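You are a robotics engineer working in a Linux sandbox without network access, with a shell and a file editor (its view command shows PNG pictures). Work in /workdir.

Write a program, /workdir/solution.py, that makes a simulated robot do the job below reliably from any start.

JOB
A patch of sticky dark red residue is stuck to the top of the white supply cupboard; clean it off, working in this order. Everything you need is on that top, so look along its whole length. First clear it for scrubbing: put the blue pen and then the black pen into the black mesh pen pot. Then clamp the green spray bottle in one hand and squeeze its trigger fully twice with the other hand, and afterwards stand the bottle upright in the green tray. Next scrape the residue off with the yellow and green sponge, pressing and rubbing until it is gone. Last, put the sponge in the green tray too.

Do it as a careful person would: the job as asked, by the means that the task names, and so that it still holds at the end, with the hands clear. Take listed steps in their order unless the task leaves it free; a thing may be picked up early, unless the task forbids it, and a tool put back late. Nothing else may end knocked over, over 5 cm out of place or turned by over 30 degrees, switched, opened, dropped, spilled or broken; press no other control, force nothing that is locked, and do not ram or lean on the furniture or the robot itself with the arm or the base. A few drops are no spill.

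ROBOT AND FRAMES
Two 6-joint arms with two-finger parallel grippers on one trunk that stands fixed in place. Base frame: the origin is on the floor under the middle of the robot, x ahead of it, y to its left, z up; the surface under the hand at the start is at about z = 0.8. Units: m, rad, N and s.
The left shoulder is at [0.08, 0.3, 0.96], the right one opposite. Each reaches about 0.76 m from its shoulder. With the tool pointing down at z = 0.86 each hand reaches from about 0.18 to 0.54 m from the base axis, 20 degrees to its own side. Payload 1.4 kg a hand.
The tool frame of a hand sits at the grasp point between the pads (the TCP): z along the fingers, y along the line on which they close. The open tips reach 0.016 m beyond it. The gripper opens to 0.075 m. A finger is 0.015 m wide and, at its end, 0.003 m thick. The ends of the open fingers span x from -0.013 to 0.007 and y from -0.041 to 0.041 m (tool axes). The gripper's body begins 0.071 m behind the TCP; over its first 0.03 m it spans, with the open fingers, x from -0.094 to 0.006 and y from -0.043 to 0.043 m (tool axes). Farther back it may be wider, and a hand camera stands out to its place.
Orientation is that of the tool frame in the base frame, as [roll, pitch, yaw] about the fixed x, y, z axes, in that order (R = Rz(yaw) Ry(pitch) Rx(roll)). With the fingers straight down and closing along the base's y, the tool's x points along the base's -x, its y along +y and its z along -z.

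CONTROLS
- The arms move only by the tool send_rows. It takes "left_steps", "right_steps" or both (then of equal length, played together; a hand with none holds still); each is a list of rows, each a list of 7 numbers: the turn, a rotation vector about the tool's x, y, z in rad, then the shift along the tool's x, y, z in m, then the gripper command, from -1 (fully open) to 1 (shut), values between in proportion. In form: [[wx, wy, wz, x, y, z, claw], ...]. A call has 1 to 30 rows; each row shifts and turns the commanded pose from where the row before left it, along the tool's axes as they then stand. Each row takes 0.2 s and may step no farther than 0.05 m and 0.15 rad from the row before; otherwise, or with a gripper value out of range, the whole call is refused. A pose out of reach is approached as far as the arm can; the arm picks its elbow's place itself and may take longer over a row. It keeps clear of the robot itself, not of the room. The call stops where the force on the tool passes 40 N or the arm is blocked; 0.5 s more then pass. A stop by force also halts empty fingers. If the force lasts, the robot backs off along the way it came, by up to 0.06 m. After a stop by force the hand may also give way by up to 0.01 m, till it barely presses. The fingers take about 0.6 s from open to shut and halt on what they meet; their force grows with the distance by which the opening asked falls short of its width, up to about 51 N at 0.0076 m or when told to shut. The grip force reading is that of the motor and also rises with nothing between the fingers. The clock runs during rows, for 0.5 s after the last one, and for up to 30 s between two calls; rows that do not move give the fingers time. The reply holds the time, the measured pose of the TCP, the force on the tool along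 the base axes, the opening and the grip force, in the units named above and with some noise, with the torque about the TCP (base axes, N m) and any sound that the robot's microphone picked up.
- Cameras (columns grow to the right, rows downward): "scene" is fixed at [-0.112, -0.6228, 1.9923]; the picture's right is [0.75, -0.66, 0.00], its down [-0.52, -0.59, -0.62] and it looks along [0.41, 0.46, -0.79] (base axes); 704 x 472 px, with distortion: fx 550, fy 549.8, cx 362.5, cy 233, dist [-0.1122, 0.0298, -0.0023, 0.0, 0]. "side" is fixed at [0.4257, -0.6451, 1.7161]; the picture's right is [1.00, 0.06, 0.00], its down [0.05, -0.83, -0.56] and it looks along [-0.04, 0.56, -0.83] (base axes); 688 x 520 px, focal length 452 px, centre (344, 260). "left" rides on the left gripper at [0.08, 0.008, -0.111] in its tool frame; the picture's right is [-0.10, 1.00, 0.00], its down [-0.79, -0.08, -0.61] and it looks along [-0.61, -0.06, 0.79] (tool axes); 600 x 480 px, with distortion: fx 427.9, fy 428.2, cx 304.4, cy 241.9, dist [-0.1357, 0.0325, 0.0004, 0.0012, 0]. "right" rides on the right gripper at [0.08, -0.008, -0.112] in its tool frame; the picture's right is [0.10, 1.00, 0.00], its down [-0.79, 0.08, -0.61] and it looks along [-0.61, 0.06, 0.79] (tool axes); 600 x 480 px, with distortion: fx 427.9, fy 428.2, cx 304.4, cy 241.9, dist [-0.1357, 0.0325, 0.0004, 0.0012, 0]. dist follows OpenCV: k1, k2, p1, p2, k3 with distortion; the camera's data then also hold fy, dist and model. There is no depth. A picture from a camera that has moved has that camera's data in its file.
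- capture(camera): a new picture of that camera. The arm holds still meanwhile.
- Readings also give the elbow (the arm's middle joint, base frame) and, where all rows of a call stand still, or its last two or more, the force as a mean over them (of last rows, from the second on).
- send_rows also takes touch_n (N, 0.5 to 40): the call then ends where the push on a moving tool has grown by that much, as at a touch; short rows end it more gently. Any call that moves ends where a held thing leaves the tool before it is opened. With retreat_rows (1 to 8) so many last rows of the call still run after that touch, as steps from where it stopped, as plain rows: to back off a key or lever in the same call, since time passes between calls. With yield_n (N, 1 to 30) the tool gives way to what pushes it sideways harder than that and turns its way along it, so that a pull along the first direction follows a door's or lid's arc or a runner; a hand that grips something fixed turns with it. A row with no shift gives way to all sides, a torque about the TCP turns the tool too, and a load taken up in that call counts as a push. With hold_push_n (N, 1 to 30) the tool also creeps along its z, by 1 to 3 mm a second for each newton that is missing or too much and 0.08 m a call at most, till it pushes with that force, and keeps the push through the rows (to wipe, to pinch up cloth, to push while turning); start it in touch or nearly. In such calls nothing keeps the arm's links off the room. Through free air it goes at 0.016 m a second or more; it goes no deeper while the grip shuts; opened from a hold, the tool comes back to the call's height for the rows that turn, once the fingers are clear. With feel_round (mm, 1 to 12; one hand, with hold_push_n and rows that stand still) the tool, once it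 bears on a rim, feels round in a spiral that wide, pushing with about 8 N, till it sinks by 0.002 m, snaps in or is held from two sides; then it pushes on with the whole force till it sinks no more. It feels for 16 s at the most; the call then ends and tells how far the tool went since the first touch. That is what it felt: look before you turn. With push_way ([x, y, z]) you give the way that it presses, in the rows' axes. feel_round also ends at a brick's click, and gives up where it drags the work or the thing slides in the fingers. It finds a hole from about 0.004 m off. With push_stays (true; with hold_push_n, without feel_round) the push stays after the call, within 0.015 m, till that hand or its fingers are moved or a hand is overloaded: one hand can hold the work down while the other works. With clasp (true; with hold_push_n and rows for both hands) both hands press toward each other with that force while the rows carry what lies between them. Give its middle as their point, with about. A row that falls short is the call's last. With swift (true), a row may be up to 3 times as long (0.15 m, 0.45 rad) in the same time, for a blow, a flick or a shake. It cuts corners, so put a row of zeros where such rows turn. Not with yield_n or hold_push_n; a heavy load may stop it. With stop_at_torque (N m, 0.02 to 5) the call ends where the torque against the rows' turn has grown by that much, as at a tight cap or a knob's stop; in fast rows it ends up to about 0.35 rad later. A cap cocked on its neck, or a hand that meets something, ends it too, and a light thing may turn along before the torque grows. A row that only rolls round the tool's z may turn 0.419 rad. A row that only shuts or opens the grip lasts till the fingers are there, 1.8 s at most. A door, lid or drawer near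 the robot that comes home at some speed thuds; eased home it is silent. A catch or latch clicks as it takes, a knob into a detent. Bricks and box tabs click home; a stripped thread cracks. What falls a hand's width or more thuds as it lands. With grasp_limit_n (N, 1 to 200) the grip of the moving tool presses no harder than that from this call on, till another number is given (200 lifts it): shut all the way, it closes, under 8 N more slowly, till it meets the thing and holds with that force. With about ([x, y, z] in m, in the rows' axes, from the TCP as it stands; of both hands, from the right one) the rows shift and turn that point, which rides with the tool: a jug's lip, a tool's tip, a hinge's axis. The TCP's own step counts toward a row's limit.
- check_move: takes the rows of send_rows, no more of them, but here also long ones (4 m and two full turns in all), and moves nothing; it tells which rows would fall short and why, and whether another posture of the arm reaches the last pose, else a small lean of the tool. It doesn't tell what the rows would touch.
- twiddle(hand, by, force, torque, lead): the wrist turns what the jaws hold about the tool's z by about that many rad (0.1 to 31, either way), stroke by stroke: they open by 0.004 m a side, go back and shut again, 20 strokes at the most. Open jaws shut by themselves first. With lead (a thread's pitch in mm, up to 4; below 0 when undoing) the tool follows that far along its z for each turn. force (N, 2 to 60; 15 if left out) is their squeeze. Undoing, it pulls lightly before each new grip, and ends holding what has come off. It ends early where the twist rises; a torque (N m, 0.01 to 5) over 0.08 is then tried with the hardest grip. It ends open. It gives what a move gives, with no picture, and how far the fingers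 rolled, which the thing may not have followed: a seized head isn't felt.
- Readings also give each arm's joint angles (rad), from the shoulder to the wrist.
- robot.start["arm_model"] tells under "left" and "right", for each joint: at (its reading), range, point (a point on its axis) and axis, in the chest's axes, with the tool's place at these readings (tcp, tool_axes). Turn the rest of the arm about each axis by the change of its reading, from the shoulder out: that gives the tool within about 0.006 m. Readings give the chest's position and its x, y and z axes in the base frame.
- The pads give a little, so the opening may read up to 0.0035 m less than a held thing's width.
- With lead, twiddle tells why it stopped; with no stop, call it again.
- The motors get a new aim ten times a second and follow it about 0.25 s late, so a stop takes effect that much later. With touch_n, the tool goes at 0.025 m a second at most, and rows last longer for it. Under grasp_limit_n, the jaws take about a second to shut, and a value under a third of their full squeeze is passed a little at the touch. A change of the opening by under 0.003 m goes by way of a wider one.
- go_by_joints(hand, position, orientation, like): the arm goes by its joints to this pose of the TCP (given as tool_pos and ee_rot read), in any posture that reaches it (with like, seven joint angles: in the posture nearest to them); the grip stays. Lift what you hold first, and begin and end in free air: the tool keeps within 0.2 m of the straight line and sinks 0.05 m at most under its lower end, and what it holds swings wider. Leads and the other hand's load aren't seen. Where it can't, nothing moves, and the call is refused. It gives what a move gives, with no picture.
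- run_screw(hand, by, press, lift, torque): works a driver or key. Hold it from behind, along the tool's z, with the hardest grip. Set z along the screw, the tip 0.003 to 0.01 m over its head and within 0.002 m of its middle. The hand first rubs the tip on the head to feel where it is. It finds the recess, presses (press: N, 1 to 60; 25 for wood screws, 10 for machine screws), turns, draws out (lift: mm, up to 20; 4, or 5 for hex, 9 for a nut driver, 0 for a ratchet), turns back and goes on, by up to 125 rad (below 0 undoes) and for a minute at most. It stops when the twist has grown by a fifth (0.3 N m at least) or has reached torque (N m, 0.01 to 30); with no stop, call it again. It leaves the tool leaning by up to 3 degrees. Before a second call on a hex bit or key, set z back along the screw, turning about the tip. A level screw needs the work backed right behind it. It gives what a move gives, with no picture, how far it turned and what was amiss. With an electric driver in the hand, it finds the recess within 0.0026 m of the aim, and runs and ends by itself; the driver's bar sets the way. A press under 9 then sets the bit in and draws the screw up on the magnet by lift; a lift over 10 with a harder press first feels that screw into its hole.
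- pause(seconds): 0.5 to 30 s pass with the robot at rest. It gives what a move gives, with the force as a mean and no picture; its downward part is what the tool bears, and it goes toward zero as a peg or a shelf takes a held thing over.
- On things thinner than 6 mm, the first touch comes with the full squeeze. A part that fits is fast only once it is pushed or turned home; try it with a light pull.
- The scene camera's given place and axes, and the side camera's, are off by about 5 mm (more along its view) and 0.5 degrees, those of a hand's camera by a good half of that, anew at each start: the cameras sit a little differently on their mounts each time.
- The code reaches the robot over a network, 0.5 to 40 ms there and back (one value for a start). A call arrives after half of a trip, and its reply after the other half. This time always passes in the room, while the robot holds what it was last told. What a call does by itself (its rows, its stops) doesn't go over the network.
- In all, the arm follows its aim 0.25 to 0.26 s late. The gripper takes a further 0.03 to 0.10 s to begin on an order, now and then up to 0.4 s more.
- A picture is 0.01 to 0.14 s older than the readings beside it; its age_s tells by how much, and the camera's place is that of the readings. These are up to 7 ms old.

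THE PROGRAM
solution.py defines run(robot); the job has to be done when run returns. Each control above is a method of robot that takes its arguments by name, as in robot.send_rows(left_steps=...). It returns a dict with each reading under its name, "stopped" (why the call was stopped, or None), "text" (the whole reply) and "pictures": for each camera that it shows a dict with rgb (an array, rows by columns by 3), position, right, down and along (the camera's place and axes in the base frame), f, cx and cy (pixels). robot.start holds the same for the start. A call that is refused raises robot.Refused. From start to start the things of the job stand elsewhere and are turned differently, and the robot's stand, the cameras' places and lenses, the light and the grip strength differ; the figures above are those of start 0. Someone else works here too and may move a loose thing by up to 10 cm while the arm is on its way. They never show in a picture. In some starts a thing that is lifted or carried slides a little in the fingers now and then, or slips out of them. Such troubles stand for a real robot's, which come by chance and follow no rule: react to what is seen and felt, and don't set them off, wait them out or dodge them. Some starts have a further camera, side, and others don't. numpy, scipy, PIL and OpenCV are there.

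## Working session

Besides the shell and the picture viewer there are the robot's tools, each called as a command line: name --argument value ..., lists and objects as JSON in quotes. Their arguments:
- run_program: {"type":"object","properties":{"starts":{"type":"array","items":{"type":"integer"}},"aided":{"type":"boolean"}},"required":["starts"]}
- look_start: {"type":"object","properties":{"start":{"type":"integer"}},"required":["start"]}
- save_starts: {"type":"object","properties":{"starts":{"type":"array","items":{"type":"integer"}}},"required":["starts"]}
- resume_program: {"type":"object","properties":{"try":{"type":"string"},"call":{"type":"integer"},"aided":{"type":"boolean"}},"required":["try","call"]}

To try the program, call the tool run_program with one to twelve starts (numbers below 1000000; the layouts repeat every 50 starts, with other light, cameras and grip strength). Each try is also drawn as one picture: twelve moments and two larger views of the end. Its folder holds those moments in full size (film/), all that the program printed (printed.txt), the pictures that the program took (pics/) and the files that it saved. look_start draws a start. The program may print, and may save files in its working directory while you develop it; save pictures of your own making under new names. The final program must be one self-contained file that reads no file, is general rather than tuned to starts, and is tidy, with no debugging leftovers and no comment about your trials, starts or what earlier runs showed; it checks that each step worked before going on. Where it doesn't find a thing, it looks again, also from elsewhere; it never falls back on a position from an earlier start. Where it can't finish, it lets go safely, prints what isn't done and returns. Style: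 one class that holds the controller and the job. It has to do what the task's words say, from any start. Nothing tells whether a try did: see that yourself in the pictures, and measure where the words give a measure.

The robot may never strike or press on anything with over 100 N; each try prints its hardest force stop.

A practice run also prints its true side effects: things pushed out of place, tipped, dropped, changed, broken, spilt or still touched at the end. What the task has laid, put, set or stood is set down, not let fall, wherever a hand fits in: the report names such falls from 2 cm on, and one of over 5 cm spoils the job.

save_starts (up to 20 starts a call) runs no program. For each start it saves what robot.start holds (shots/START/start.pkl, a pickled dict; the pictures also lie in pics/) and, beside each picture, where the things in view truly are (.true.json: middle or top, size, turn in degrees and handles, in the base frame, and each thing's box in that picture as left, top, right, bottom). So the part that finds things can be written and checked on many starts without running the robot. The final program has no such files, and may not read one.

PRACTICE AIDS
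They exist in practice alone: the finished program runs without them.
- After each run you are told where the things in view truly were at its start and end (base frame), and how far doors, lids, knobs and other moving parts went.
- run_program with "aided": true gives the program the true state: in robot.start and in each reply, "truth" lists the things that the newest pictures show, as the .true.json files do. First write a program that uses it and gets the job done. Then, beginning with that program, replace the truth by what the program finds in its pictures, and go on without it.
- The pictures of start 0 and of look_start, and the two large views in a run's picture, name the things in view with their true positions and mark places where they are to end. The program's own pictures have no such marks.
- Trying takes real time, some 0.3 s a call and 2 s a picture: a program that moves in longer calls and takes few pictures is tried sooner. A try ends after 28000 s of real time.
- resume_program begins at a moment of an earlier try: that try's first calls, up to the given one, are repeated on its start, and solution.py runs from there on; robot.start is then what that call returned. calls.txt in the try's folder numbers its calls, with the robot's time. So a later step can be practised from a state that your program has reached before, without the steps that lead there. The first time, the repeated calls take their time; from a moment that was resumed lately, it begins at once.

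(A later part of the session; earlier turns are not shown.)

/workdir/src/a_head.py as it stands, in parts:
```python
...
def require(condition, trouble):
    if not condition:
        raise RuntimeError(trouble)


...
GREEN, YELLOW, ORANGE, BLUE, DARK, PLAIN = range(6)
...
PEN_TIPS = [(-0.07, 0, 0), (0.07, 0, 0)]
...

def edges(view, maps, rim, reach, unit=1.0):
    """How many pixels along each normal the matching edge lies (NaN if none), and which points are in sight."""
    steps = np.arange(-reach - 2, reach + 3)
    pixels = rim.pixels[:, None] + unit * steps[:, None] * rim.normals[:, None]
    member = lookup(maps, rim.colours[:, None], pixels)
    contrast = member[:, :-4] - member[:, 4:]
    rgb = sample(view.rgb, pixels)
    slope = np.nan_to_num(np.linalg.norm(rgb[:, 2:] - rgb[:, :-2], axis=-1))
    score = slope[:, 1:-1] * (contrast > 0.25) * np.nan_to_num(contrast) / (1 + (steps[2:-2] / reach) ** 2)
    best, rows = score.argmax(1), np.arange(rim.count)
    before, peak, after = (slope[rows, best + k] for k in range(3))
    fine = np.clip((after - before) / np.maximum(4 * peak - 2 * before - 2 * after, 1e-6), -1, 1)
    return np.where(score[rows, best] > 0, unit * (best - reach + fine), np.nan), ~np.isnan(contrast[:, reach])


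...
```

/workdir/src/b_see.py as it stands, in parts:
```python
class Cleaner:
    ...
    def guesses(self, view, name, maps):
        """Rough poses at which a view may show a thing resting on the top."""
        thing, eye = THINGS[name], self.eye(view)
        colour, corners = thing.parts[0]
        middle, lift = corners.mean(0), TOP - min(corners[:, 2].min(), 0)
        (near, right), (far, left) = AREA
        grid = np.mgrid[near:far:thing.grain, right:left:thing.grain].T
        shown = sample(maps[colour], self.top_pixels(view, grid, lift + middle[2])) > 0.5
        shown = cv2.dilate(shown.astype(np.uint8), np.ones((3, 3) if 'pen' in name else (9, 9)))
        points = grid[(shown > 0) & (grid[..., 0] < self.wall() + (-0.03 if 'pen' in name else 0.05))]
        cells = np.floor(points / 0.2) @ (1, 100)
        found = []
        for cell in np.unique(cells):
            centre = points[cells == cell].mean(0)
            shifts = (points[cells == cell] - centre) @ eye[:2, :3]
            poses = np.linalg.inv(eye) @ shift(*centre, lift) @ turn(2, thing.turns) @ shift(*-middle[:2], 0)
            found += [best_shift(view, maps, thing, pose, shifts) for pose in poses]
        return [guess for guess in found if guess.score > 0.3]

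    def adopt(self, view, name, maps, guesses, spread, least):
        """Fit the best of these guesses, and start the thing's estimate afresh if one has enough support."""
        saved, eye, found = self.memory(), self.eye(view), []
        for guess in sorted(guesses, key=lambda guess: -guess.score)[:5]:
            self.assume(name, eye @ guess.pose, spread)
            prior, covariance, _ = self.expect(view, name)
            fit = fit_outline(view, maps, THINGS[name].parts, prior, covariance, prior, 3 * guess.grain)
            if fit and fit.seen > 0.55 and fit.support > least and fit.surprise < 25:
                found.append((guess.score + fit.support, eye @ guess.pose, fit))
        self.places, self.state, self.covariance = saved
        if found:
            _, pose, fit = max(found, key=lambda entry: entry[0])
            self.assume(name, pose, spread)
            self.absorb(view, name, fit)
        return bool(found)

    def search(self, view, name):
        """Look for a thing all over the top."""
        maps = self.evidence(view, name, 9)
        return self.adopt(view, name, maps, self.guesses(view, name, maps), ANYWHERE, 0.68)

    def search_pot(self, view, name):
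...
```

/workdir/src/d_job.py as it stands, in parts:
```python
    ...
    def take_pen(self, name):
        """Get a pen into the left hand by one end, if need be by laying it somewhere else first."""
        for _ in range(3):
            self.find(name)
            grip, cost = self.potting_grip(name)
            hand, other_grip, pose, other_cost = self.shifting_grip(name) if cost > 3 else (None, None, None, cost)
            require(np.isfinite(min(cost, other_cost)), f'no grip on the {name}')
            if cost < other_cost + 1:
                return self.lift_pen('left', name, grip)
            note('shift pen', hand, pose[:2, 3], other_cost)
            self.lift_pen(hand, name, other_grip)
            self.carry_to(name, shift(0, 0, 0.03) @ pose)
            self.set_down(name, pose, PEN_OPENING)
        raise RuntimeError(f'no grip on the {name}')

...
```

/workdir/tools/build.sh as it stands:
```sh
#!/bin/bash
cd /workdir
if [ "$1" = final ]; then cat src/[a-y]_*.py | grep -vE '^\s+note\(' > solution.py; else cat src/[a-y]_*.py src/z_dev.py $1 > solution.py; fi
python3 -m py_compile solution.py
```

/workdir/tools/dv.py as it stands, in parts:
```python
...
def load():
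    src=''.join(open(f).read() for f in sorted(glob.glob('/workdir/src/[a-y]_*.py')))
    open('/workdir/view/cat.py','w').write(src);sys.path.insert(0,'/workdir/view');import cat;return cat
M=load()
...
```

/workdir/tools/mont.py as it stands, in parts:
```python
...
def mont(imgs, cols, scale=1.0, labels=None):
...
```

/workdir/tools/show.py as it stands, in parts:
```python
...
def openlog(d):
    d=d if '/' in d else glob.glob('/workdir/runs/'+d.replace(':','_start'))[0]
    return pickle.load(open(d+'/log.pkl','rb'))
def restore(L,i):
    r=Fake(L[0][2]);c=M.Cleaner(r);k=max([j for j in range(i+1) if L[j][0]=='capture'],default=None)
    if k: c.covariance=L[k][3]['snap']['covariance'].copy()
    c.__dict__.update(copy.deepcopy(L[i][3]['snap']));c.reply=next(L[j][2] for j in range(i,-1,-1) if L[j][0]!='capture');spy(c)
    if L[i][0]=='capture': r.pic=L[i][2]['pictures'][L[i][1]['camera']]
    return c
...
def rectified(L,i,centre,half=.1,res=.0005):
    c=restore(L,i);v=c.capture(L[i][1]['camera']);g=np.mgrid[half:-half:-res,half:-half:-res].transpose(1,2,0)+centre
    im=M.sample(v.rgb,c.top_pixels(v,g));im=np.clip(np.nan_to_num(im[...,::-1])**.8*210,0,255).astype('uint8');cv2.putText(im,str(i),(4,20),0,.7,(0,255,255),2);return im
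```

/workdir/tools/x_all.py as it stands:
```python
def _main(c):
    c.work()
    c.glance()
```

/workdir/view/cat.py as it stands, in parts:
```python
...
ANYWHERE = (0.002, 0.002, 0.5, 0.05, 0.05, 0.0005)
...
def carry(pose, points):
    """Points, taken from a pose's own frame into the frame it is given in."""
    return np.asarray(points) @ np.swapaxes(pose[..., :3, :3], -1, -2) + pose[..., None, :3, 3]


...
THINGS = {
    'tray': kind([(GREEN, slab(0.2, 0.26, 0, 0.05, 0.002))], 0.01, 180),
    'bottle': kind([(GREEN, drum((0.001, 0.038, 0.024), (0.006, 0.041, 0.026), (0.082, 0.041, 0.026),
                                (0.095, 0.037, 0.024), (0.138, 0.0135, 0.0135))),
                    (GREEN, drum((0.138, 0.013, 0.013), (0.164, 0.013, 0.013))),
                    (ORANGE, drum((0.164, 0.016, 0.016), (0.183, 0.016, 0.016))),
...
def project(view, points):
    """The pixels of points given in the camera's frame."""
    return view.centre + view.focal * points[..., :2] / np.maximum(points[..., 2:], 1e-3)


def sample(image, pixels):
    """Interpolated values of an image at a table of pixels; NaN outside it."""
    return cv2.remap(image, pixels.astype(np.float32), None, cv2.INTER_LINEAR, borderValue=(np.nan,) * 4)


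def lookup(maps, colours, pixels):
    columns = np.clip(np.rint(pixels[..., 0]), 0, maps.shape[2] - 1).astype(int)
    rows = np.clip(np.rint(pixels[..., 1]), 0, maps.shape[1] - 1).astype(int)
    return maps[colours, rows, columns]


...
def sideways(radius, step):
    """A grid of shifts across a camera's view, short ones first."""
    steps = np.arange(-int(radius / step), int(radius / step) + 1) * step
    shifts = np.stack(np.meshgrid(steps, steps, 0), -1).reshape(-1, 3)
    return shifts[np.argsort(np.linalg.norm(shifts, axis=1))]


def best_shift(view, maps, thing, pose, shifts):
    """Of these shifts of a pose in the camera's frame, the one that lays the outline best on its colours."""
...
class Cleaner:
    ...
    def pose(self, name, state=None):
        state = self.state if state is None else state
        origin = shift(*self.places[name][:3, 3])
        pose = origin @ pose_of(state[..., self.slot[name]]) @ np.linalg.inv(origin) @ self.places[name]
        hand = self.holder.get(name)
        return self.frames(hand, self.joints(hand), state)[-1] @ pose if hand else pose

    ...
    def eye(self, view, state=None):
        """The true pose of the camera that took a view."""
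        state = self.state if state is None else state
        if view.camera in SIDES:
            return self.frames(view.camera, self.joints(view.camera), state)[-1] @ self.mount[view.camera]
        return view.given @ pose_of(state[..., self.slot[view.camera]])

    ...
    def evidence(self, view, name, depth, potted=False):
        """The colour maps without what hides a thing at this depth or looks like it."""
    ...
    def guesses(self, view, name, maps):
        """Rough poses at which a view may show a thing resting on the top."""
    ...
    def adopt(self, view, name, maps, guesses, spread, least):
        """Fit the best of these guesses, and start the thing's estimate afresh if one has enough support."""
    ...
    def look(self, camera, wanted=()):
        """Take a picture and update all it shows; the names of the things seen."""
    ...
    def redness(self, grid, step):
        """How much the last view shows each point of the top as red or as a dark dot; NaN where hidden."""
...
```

View /workdir/view/a.png

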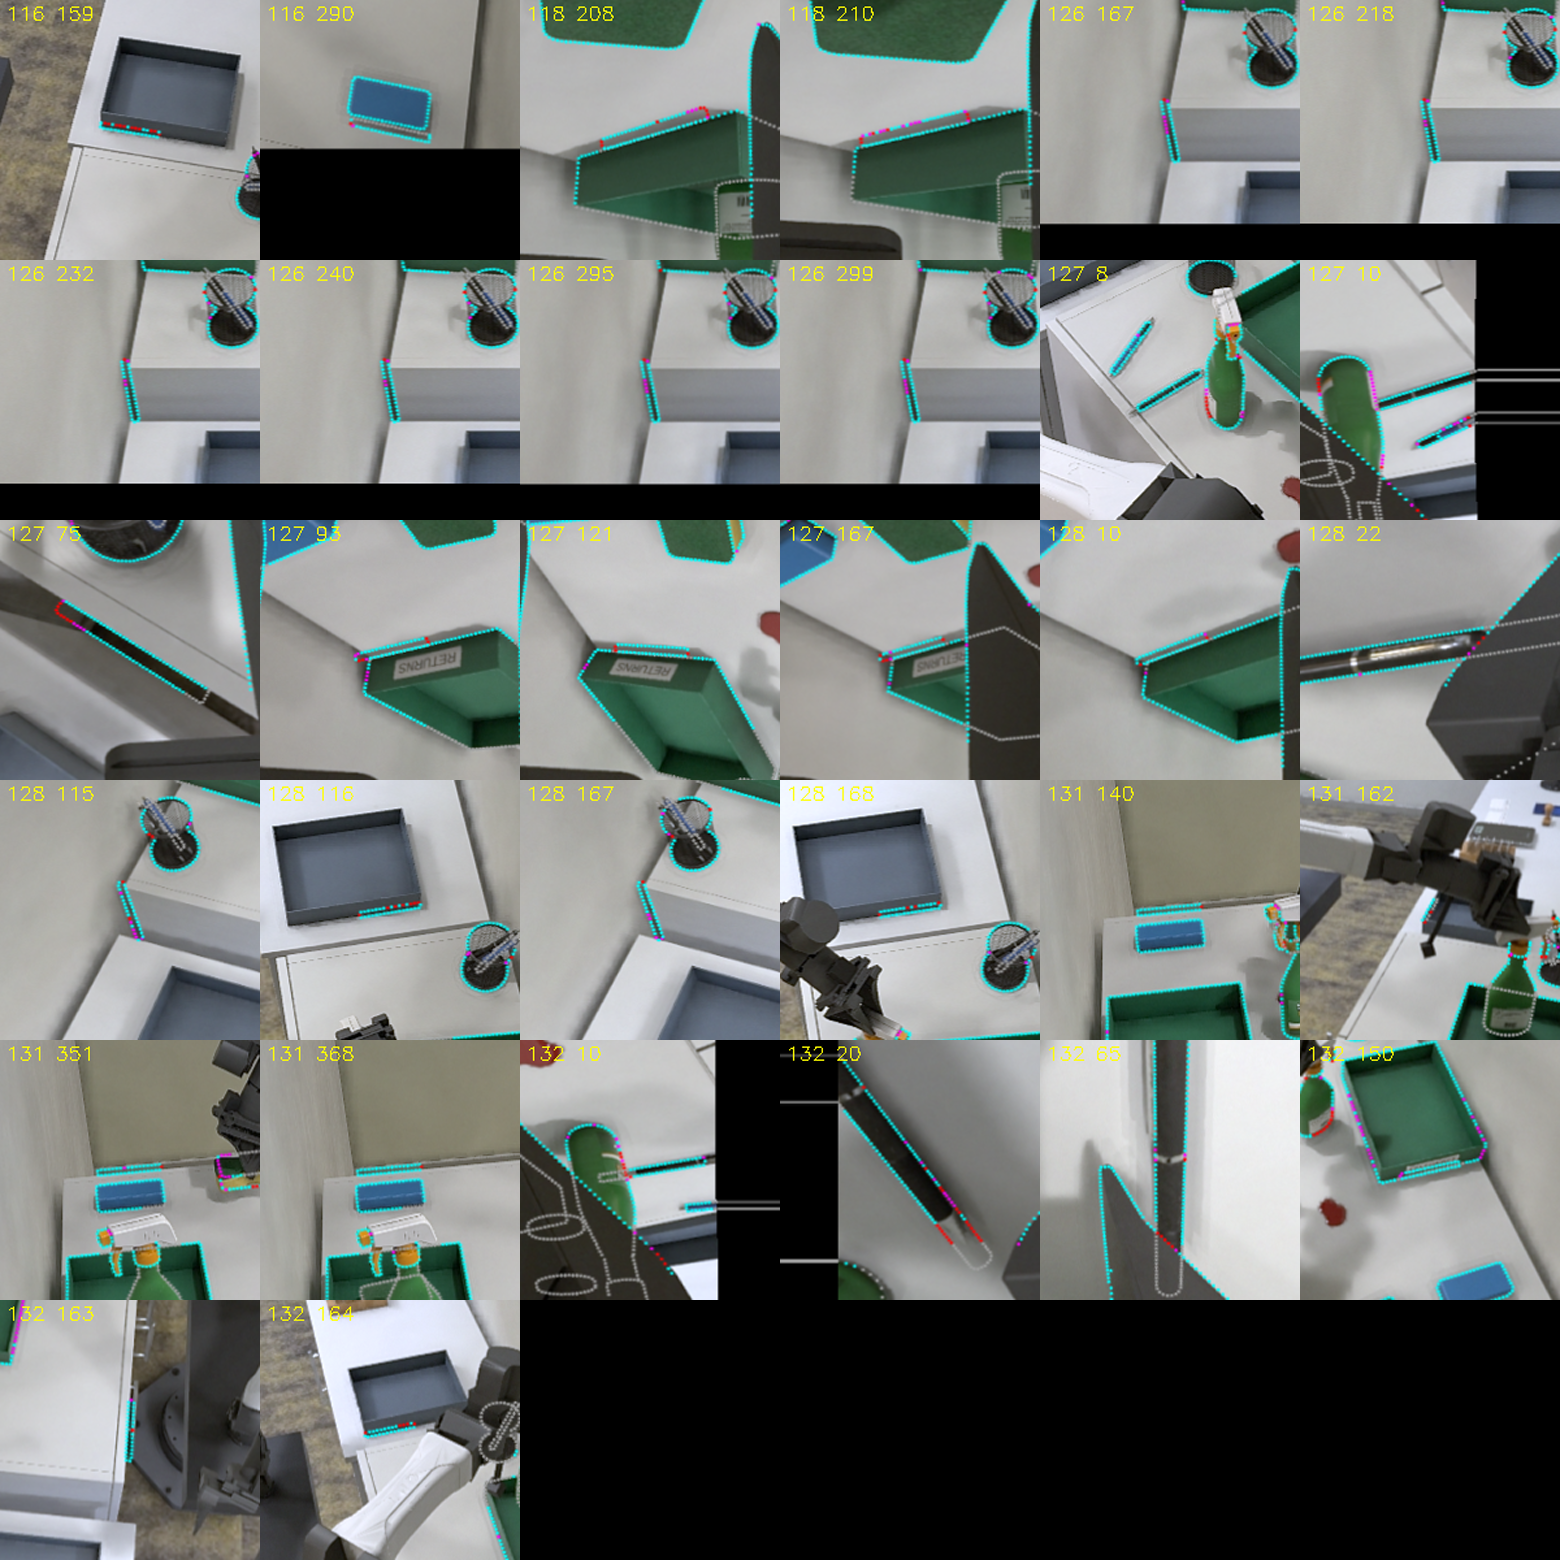

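```bash
cd /workdir; cat > /tmp/t86.py <<'E'
import sys;sys.path.insert(0,'/workdir/tools')
import os;os.environ['OMP_NUM_THREADS']='1';os.environ['OPENBLAS_NUM_THREADS']='1'
from show import *
from multiprocessing import Pool
cv2.setNumThreads(1)
def feats(c,name='black pen'):
    v=c.view;T=np.linalg.inv(c.eye(v))@c.pose(name);maps=c.evidence(v,name,9)
    x=np.linspace(-.045,.045,19);bright=v.rgb.max(-1).copy();bright[np.isnan(maps[M.DARK])]=np.nan
    across=np.cross(T[:3,0],T[:3,3]);across/=np.linalg.norm(across)
    line=M.carry(T,np.c_[x,0*x,0*x]);vals=[M.sample(bright,M.project(v,line+across*o)[None])[0] for o in (-.014,0,.014)]
    past=M.lookup(maps,M.DARK,M.project(v,M.carry(T,M.PAST_PEN)))
    return [M.best_shift(v,maps,M.THINGS[name],T,M.sideways(.002,.001)).score,np.nanmedian(vals[1]),*sorted([np.nanmedian(vals[0]),np.nanmedian(vals[2])]),np.nansum(past)]
def one(d):
    L=openlog(d);out=[];done=False
    for i,(nm,kw,rep,note) in enumerate(L):
        if nm!='capture': continue
        s=note['snap'];done|='black pen' in s['potted']
        if 'black pen' in s['holder']: continue
        c=restore(L,i)
        if done: c.potted=['blue pen','black pen']
        seen=c.look(kw['camera'])
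        maps=c.evidence(c.view,'black pen',9);g=c.guesses(c.view,'black pen',maps)
        if c.adopt(c.view,'black pen',maps,g,M.ANYWHERE,.68):
            p=c.pose('black pen');ts=[t['centre'] for t in rep.get('truth',[]) if t['name']=='pen']
            ok=min([np.linalg.norm(t-p[:3,3]) for t in ts],default=1)<.05
            out.append((d,i,kw['camera'],ok,done,'check' in note['fn'],max(x.score for x in g),*feats(c)))
    return out
if __name__=='__main__':
    R=sum(Pool(2).map(one,sys.argv[1:],1),[]);pickle.dump(R,open('/tmp/t86.pkl','wb'))
E
time python3 /tmp/t86.py 049:116 049:118 049:{126..133} 2>/dev/null; python3 - <<'E'
import pickle,numpy as np
np.set_printoptions(precision=2,suppress=True,linewidth=200)
R=pickle.load(open('/tmp/t86.pkl','rb'))
for nm,f in (('scene',lambda r:r[2]=='scene'),('side',lambda r:r[2]=='side'),('hand far',lambda r:r[2] in('left','right') and not r[5]),('hand near',lambda r:r[2] in('left','right') and r[5])):
    for ok in (True,False):
        A=np.array([r[6:] for r in R if f(r) and r[3]==ok])
        if len(A):
            print(nm,ok,len(A))
            for k,t in enumerate(('guess','after','middle','darker side','lighter','past')):
                if k!=4: print('    ',t,np.nanpercentile(A[:,k],[0,10,25,50,75,90,100]))
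print([(r[:3],round(r[6],2)) for r in R if not r[3] and not r[4]])
E
```

```text
scene True 14
     guess [0.4  0.48 0.63 0.7  0.75 0.78 0.79]
     after [0.4  0.52 0.7  0.77 0.81 0.83 0.84]
     middle [0.15 0.19 0.2  0.22 0.24 0.28 0.3 ]
     darker side [0.62 0.77 0.84 0.88 0.92 0.99 1.02]
     past [0.   0.   0.   0.   0.04 0.17 0.52]
scene False 17
     guess [0.32 0.33 0.35 0.41 0.43 0.48 0.49]
     after [0.11 0.24 0.32 0.41 0.45 0.5  0.51]
     middle [0.07 0.08 0.08 0.28 0.3  0.3  0.3 ]
     darker side [0.32 0.33 0.33 0.49 0.56 0.63 0.65]
     past [0.   0.   0.   0.   2.49 2.56 2.58]
side True 12
     guess [0.52 0.65 0.68 0.78 0.85 0.87 0.9 ]
     after [0.51 0.66 0.75 0.88 0.95 0.97 0.97]
     middle [0.09 0.15 0.19 0.2  0.26 0.27 0.28]
     darker side [0.57 0.85 0.86 0.89 0.93 0.95 0.96]
     past [0.   0.   0.   0.   0.05 0.31 0.33]
side False 27
     guess [0.31 0.32 0.34 0.38 0.45 0.48 0.49]
     after [0.19 0.2  0.23 0.29 0.62 0.66 0.7 ]
     middle [0.18 0.18 0.19 0.2  0.21 0.4  0.41]
     darker side [0.28 0.29 0.32 0.47 0.59 0.64 0.68]
     past [0.   0.   0.06 0.87 1.77 1.86 1.96]
hand far True 48
     guess [0.37 0.55 0.65 0.74 0.88 0.93 1.07]
     after [0.4  0.57 0.67 0.81 0.92 1.   1.08]
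     middle [0.1  0.15 0.18 0.21 0.29 0.4  0.47]
     darker side [0.61 0.78 0.86 0.93 0.98 1.01 1.03]
     past [0.   0.   0.   0.   0.   0.08 0.34]
hand far False 8
     guess [0.31 0.32 0.33 0.35 0.41 0.59 0.68]
     after [0.17 0.2  0.22 0.26 0.35 0.45 0.57]
     middle [0.11 0.11 0.25 0.44 0.48 0.49 0.5 ]
     darker side [0.18 0.19 0.22 0.26 0.37 0.41 0.42]
     past [0.   0.22 0.43 0.68 1.17 1.62 1.87]
hand near True 43
     guess [0.32 0.41 0.47 0.54 0.62 0.75 0.9 ]
     after [0.28 0.45 0.49 0.55 0.65 0.75 0.93]
     middle [0.09 0.11 0.14 0.19 0.23 0.29 0.62]
     darker side [0.48 0.57 0.66 0.71 0.84 0.95 1.12]
     past [0.   0.   0.   0.   0.18 0.32 0.73]
hand near False 2
     guess [0.34 0.34 0.34 0.34 0.35 0.35 0.35]
     after [0.23 0.23 0.23 0.24 0.24 0.24 0.24]
     middle [0.47 0.47 0.47 0.48 0.48 0.48 0.48]
     darker side [0.2  0.2  0.2  0.2  0.2  0.2  0.21]
     past [0.27 0.29 0.32 0.37 0.42 0.45 0.47]
[(('049:116', 8, 'side'), np.float32(0.34)), (('049:126', 56, 'side'), np.float32(0.49)), (('049:127', 7, 'scene'), np.float32(0.41)), (('049:127', 40, 'left'), np.float32(0.68)), (('049:128', 10, 'right'), np.float32(0.37)), (('049:129', 44, 'side'), np.float32(0.44)), (('049:131', 33, 'side'), np.float32(0.33))]
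real	2m6.666s
user	3m52.819s
sys	0m1.633s
```

```bash
cd /workdir; python3 - <<'E'
def edit(p,*pairs):
    s=open(p).read()
    for a,b in pairs:
        assert s.count(a)==1,a
        s=s.replace(a,b)
    open(p,'w').write(s)
edit('src/a_head.py',('''def edges(view, maps, rim, reach, unit=1.0):''','''def lies_free(view, maps, pose):
    """Whether the white top or the tray's floor shows on both sides of a pen, as it does not beside gaps and seams."""
    across = np.cross(pose[:3, 0], pose[:3, 3])
    line, across = carry(pose, np.linspace(*PEN_TIPS, 25)), 0.014 * across / np.linalg.norm(across)
    pixels = project(view, np.array([line - across, line + across]))
    shown = ~np.isnan(lookup(maps, DARK, pixels))
    grounds = sample(view.rgb, pixels).max(-1) > 0.5, lookup(maps, GREEN, pixels) > 0.5
    return any((2 * (ground & shown).sum(1) >= shown.sum(1)).all() for ground in grounds)


def edges(view, maps, rim, reach, unit=1.0):'''))
edit('src/b_see.py',('''        return [guess for guess in found if guess.score > 0.3]
''','''        return [guess for guess in found
                if guess.score > 0.3 and (name != 'black pen' or lies_free(view, maps, guess.pose))]
'''))
edit('src/d_job.py',('''            require(np.isfinite(min(cost, other_cost)), f'no grip on the {name}')
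''','''            if np.isinf(min(cost, other_cost)):
                del self.places[name]  # it may be something else that looks like it
                break
'''))
E
time python3 /tmp/t86.py 049:116 049:118 049:{126..133} 2>/dev/null; cat > /tmp/t87.py <<'E'
import pickle,numpy as np
R=pickle.load(open('/tmp/t86.pkl','rb'))
for nm,f in (('scene',lambda r:r[2]=='scene'),('side',lambda r:r[2]=='side'),('hand far',lambda r:r[2] in('left','right') and not r[5]),('hand near',lambda r:r[2] in('left','right') and r[5])):
    print(nm,[sum(f(r) and r[3]==ok for r in R) for ok in (True,False)])
for r in R:
    if not r[3]: print(r[:3],np.round(r[6:],2))
E
python3 /tmp/t87.py
```

```text
scene [np.int64(14), np.int64(10)]
side [np.int64(12), np.int64(10)]
hand far [np.int64(48), np.int64(2)]
hand near [np.int64(42), np.int64(0)]
('049:116', 290, 'side') [0.3  0.31 0.37 0.68  nan 0.  ]
('049:126', 56, 'side') [0.49 0.63 0.21 0.65 0.71 0.17]
('049:126', 167, 'side') [0.41 0.63 0.22 0.59 0.63 0.05]
('049:126', 218, 'side') [0.48 0.7  0.2  0.65 0.71 0.  ]
('049:126', 232, 'side') [0.48 0.7  0.2  0.64 0.7  0.  ]
('049:126', 240, 'side') [0.48 0.7  0.2  0.63 0.7  0.  ]
('049:126', 295, 'side') [0.47 0.63 0.21 0.59 0.64 0.06]
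('049:126', 299, 'side') [0.45 0.63 0.21 0.59 0.64 0.06]
('049:126', 311, 'side') [0.46 0.62 0.21 0.59 0.63 0.06]
('049:127', 121, 'right') [0.32 0.26 0.43 0.26 0.98 0.71]
('049:127', 331, 'right') [0.34 0.25 0.5  0.35 1.   0.47]
('049:128', 115, 'scene') [0.42 0.45 0.3  0.54 0.64 0.  ]
('049:128', 167, 'scene') [0.44 0.48 0.3  0.65 0.73 0.  ]
('049:128', 180, 'scene') [0.48 0.49 0.29 0.63 0.71 0.  ]
('049:128', 188, 'scene') [0.49 0.51 0.28 0.61 0.69 0.  ]
('049:128', 201, 'scene') [0.48 0.5  0.28 0.63 0.7  0.  ]
('049:128', 346, 'scene') [0.42 0.45 0.3  0.53 0.65 0.  ]
('049:128', 350, 'scene') [0.43 0.45 0.3  0.54 0.65 0.  ]
('049:128', 362, 'scene') [0.42 0.45 0.3  0.54 0.64 0.  ]
('049:131', 162, 'scene') [0.34 0.32 0.28  nan 1.3  0.  ]
('049:132', 150, 'side') [0.38 0.31 0.22 0.49 0.64 0.74]
('049:132', 185, 'scene') [0.35 0.37 0.33 0.66 0.73 0.  ]
real	2m21.277s
user	4m24.438s
sys	0m1.575s
```

```bash
cd /workdir; for s in 116 118 126 128 129 130 131 132 133; do echo $s $(grep -E 'marks|squeeze|clings' runs/049_start$s/notes.txt | awk '{printf "%s:%s ", substr($2,1,2), $3}') $(grep SETBACK runs/049_start$s/notes.txt); done; cat > /tmp/t88.py <<'E'
import sys;sys.path.insert(0,'/workdir/tools')
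from show import *
ims=[]
for d in sys.argv[1:]:
    L=openlog(d);res=L[-1][3]['snap']['residue'];o=[]
    for i in [i for i,(n,kw,rep,note) in enumerate(L) if n=='capture' and 'marks' in note['fn']]:
        c=restore(L,i);c.look(L[i][1]['camera']);grid=res+np.mgrid[-0.085:0.085:0.001,-0.23:0.15:0.001].T
        r=c.redness(grid,.001);sh=~np.isnan(r);th=max(.033,9*np.median(np.abs(r[sh]-np.median(r[sh]))));far=grid[...,1]<res[1]-.12
        under=(abs(grid-res-(-.02,-.19))<(.045,.03)).all(-1)
        n=(r[far]>th).sum();o.append('%d(%.3f,%.0f%%)'%(n,np.nanmax(np.r_[r[far],0]),100*sh[under].mean()))
        if n: 
            im=rectified(L,i,res-(0,.12),.12,.0008)
            for p in grid[far&(r>th)][::5]: cv2.circle(im,tuple(np.rint((.12-(p-res+(0,.12)))[::-1]/.0008).astype(int)),12,(0,0,255),1)
            ims.append(im)
    print(d,*o)
if ims: cv2.imwrite('view/a.png',mont(ims,min(4,len(ims)),1))
E
python3 /tmp/t88.py 049:116 049:118 049:126 049:{128..133}
```

```text
116 sq:0.0491 sq:0.047 ma:172 ma:0 cl:1.002 69: SETBACK no free way for the right arm
118 sq:0.0522 sq:0.0527 ma:210 ma:94 ma:29 ma:0 cl:0.9882
126 sq:0.0526 sq:0.0526 ma:0 cl:0.9914 112: SETBACK the bottle slipped out of the fingers
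128 sq:0.0525 sq:0.0526 ma:437 ma:446 ma:156 ma:36 ma:0 ma:0 cl:0.3185
129 sq:0.0525 sq:0.0526 ma:55 ma:0 cl:1.009 62: SETBACK the black pen is not seen at its place
130 sq:0.0524 sq:0.0524 ma:222 ma:179 ma:211 ma:73 ma:0 cl:0.9851
131 sq:0.0529 sq:0.0526 ma:245 ma:323 ma:104 ma:61 ma:17 ma:0 ma:0 cl:0.9779
132 sq:0.0521 sq:0.0529 ma:533 ma:97 ma:33 ma:0 cl:0.9924 27: SETBACK the blue pen slipped out of the fingers 66: SETBACK the black pen has moved
133 sq:0.0519 sq:0.0522 ma:230 ma:0 cl:1.015
049:116 0(0.017,51%) 0(0.015,100%)
049:118 0(0.020,57%) 0(0.021,60%) 0(0.017,40%) 0(0.014,22%)
049:126 0(0.011,100%)
049:128 0(0.012,46%) 0(0.000,0%) 35(0.178,63%) 36(0.191,29%) 0(0.017,84%) 0(0.013,32%)
049:129 0(0.014,41%) 0(0.013,55%)
049:130 0(0.016,0%) 0(0.023,23%) 0(0.015,100%) 0(0.018,85%) 0(0.022,11%)
049:131 0(0.013,39%) 0(0.012,37%) 0(0.015,64%) 0(0.017,89%) 0(0.013,16%) 0(0.013,59%) 0(0.013,71%)
049:132 0(0.016,30%) 0(0.015,46%) 0(0.014,22%) 0(0.018,100%)
049:133 0(0.011,57%) 0(0.014,84%)
```

View /workdir/view/a.png

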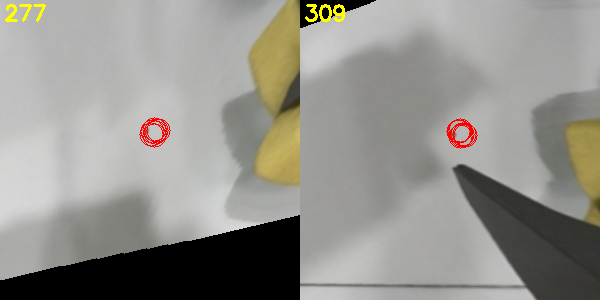

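```bash
cd /workdir; grep -E 'squeeze|check pen|bottle' runs/049_start116/notes.txt; python3 tools/show.py 049:116 62 76 | cut -c1-170; k=$(grep squeeze runs/049_start116/notes.txt | head -1 | cut -d: -f1); python3 tools/show.py 049:116 $((k-4)) $((k+4)) | cut -c1-190
```

```text
34: check pen True [-0.001  0.004  0.003 -0.    -0.    -0.002]
92: check pen True [-0.003  0.045 -0.002 -0.001 -0.    -0.002]
109: bottle grips [0.7   0.544 0.541 0.637 0.47  0.502]
151: squeeze 0.0491 True
153: squeeze 0.047 True
160: bottle spot [0.605 0.003 0.803] 0.007116
62 r 12 travel<carry_to<take_pen<pot_pen<stow_pen<at t120 [0.362 0.066 0.887] miss [-1 -1  2] op 0.0079 gf 43 F [-7 -8 -2] 
63 r 8 travel<carry_to<take_pen<pot_pen<stow_pen<at t122 [0.429 0.105 0.847] miss [ 0 -2  2] op 0.0079 gf 43 F [-7 -6 -1] 
64 r 5 glide<bring<set_down<take_pen<pot_pen<stow_p t124 [0.43  0.106 0.823] miss [ 1 -1  6] op 0.0079 gf 43 F [0 0 2] 
65 r 3 glide<bring<set_down<take_pen<pot_pen<stow_p t125 [0.43  0.106 0.818] miss [ 1 -1  8] op 0.0079 gf 43 F [1 0 4] 
66 r 3 set_down<take_pen<pot_pen<stow_pen<attempt<w t126 [0.431 0.105 0.819] miss [ 1 -1  1] op 0.0079 gf 43 F [3 4 0] 
67 r 3 grip<let_go<set_down<take_pen<pot_pen<stow_p t127 [0.434 0.105 0.819] miss [ 4 -1  1] op 0.0299 gf 0 F [4 4 2] 
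68 r 7 glide<back_off<let_go<set_down<take_pen<pot_ t129 [0.423 0.074 0.893] miss [-1 -1 -7] op 0.0299 gf 0 F [ 4  6 -1] 
69 l 0 recover<attempt<work t134 [0.153 0.552 1.161] miss [-2  0  1] op 0.0748 gf 0 F [ 1  0 -1] 
70 l 3 grip<recover<attempt<work t135 [0.153 0.552 1.161] miss [0 0 0] op 0.0748 gf 0 F [0 0 0] 
71 r 3 grip<recover<attempt<work t136 [0.424 0.075 0.894] miss [0 0 0] op 0.0600 gf 0 F [ 0  0 -2] 
72 r 6 glide<back_off<recover<attempt<work t138 [0.42  0.044 0.964] miss [ 1 -1 -3] op 0.0600 gf 0 F [-7 -5 -5] 
73 r 11 travel<park<inspect<survey<tour<find t141 [ 0.47  -0.234  1.192] miss [ 0  1 -2] op 0.0600 gf 0 F [3 1 2] 
74 r 14 travel<park<inspect<survey<tour<find t144 [ 0.157 -0.549  1.163] miss [0 1 0] op 0.0600 gf 0 F [-1  0  0] 
75 l 20 travel<inspect<survey<tour<find<take_pen t149 [0.319 0.346 0.941] miss [-2 -2  1] op 0.0748 gf 0 F [-1 -1  1] 
147 l 3 glide<reach_for<squeeze<attempt<work t254 [ 0.421 -0.081  0.984] miss [-2  0 -1] op 0.0748 gf 0 F [-3  2 -3] 
148 l 5 glide<reach_for<squeeze<attempt<work t256 [ 0.45  -0.092  0.988] miss [-2  0  2] op 0.0748 gf 0 F [-3  4  1] 
149 PIC left check<reach_for<squeeze<attempt<work :: bot* 3 -2 -1 
150 l 3 grip<squeeze<attempt<work t258 [ 0.449 -0.094  0.988] miss [-2 -2  2] op 0.0491 gf 58 F [-1  1  1]  heard: click
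151 l 3 grip<squeeze<attempt<work t259 [ 0.451 -0.09   0.986] miss [0 2 0] op 0.0750 gf 0 F [-3  4  1] 
152 l 3 grip<squeeze<attempt<work t260 [ 0.449 -0.094  0.986] miss [-2 -2  1] op 0.0470 gf 57 F [-1  1  1]  heard: click
153 l 3 grip<squeeze<attempt<work t262 [ 0.452 -0.09   0.985] miss [1 2 0] op 0.0749 gf 0 F [-3  4  1] 
154 l 6 glide<back_off<squeeze<attempt<work t263 [ 0.385 -0.069  0.978] miss [ 0 -1 -5] op 0.0749 gf 0 F [ 3 -3 -3] 
```

```bash
cd /workdir; cat > /tmp/ed.py <<'E'
def edit(p,*pairs):
    s=open(p).read()
    for a,b in pairs:
        assert s.count(a)==1,a
        s=s.replace(a,b)
    open(p,'w').write(s)
E
python3 - <<'E'
import sys;sys.path.insert(0,'/tmp')
from ed import edit
edit('src/b_see.py',('''        return [guess for guess in found
                if guess.score > 0.3 and (name != 'black pen' or lies_free(view, maps, guess.pose))]
''','''        return [guess for guess in found if guess.score > 0.3]
'''),
('def adopt(self, view, name, maps, guesses, spread, least):','def adopt(self, view, name, maps, guesses, spread, least, plausible=bool):'),
('sorted(guesses, key=lambda guess: -guess.score)[:5]','sorted(filter(plausible, guesses), key=lambda guess: -guess.score)[:5]'),
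('fit.support > least and fit.surprise < 25:','fit.support > least and fit.surprise < 25 and plausible(fit):'),
('''self.guesses(view, name, maps), ANYWHERE, 0.68)
''','''self.guesses(view, name, maps), ANYWHERE, 0.68,
                          lambda match: name != 'black pen' or lies_free(view, maps, match.pose))
'''))
edit('/tmp/t86.py',("c.adopt(c.view,'black pen',maps,g,M.ANYWHERE,.68)","c.adopt(c.view,'black pen',maps,g,M.ANYWHERE,.68,lambda m:M.lies_free(c.view,maps,m.pose))"))
E
time python3 /tmp/t86.py 049:116 049:118 049:{126..133} 2>/dev/null; python3 /tmp/t87.py | grep -v "'side')\|'scene')"; python3 tools/show.py 049:129 40 72 | grep PIC | cut -c1-170
```

```text
scene [np.int64(14), np.int64(9)]
side [np.int64(12), np.int64(9)]
hand far [np.int64(48), np.int64(0)]
hand near [np.int64(41), np.int64(0)]
41 PIC right inspect<check_pen<pot_pen<stow_pen<attempt<w :: pot -3 9 1 | blu* -4 7 2 t83/82 
43 PIC scene glance<pot_pen<stow_pen<attempt<work :: spo 0 -3 0 | pot -1 5 1 UNSEEN
44 PIC side glance<pot_pen<stow_pen<attempt<work :: tra 1 -2 -0 | bot -1 -2 0 | spo 0 -3 0 UNSEEN
47 PIC left pot_pen<stow_pen<attempt<work :: pot -1 4 1 | blu* -1 3 0 t82/82 
52 PIC left inspect<stow_pen<attempt<work :: tra 1 -1 -0 | pot -1 4 1 
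54 PIC left inspect<survey<tour<find<take_pen<pot_pen :: bot -2 -2 0 | bla 2 2 -1 
57 PIC left check<reach_for<lift_pen<take_pen<pot_pen<st :: bla 2 2 -1 
59 PIC left check<reach_for<lift_pen<take_pen<pot_pen<st ::  
60 PIC scene glance<check<reach_for<lift_pen<take_pen<pot :: tra 1 -1 -0 | bot -1 -2 0 | spo -0 -3 0 | pot -1 3 1 
61 PIC side glance<check<reach_for<lift_pen<take_pen<pot :: tra 1 -1 -0 | bot -1 -2 0 | spo -0 -3 0 
68 PIC left inspect<survey<tour<find<take_pen<pot_pen :: tra 1 1 -0 | bot -1 -0 0 | pot -1 5 1 | bla 3 4 -1 
71 PIC left check<reach_for<lift_pen<take_pen<pot_pen<st :: bla 3 4 -0 
real	2m4.637s
user	3m52.639s
sys	0m1.662s
```

```bash
cd /workdir; sed "s/black pen/blue pen/g; s/,lambda m:M.lies_free(c.view,maps,m.pose)//" /tmp/t86.py > /tmp/t89.py; python3 /tmp/t89.py 049:116 049:118 049:{126..133} 2>/dev/null; python3 /tmp/t87.py | head -20; tools/build.sh final; cp solution.py /tmp/final_050.py; awk 'length>120' solution.py; tools/build.sh tools/x_all.py; df -h /workdir | tail -1
```

```text
scene [np.int64(7), np.int64(6)]
side [np.int64(9), np.int64(0)]
hand far [np.int64(27), np.int64(0)]
hand near [np.int64(29), np.int64(0)]
('049:116', 158, 'scene') [0.39 0.41 0.19 0.52 1.32 0.  ]
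('049:116', 174, 'scene') [0.39 0.43 0.19 0.52 1.33 0.  ]
('049:116', 182, 'scene') [0.36 0.39 0.19 0.52 1.33 0.  ]
('049:116', 273, 'scene') [0.36 0.39 0.19 0.52 1.32 0.  ]
('049:116', 277, 'scene') [0.38 0.39 0.18 0.51 1.3  0.  ]
('049:116', 289, 'scene') [0.35 0.39 0.19 0.52 1.32 0.  ]
/dev/vda        252G  3.4G   78G   5% /
```

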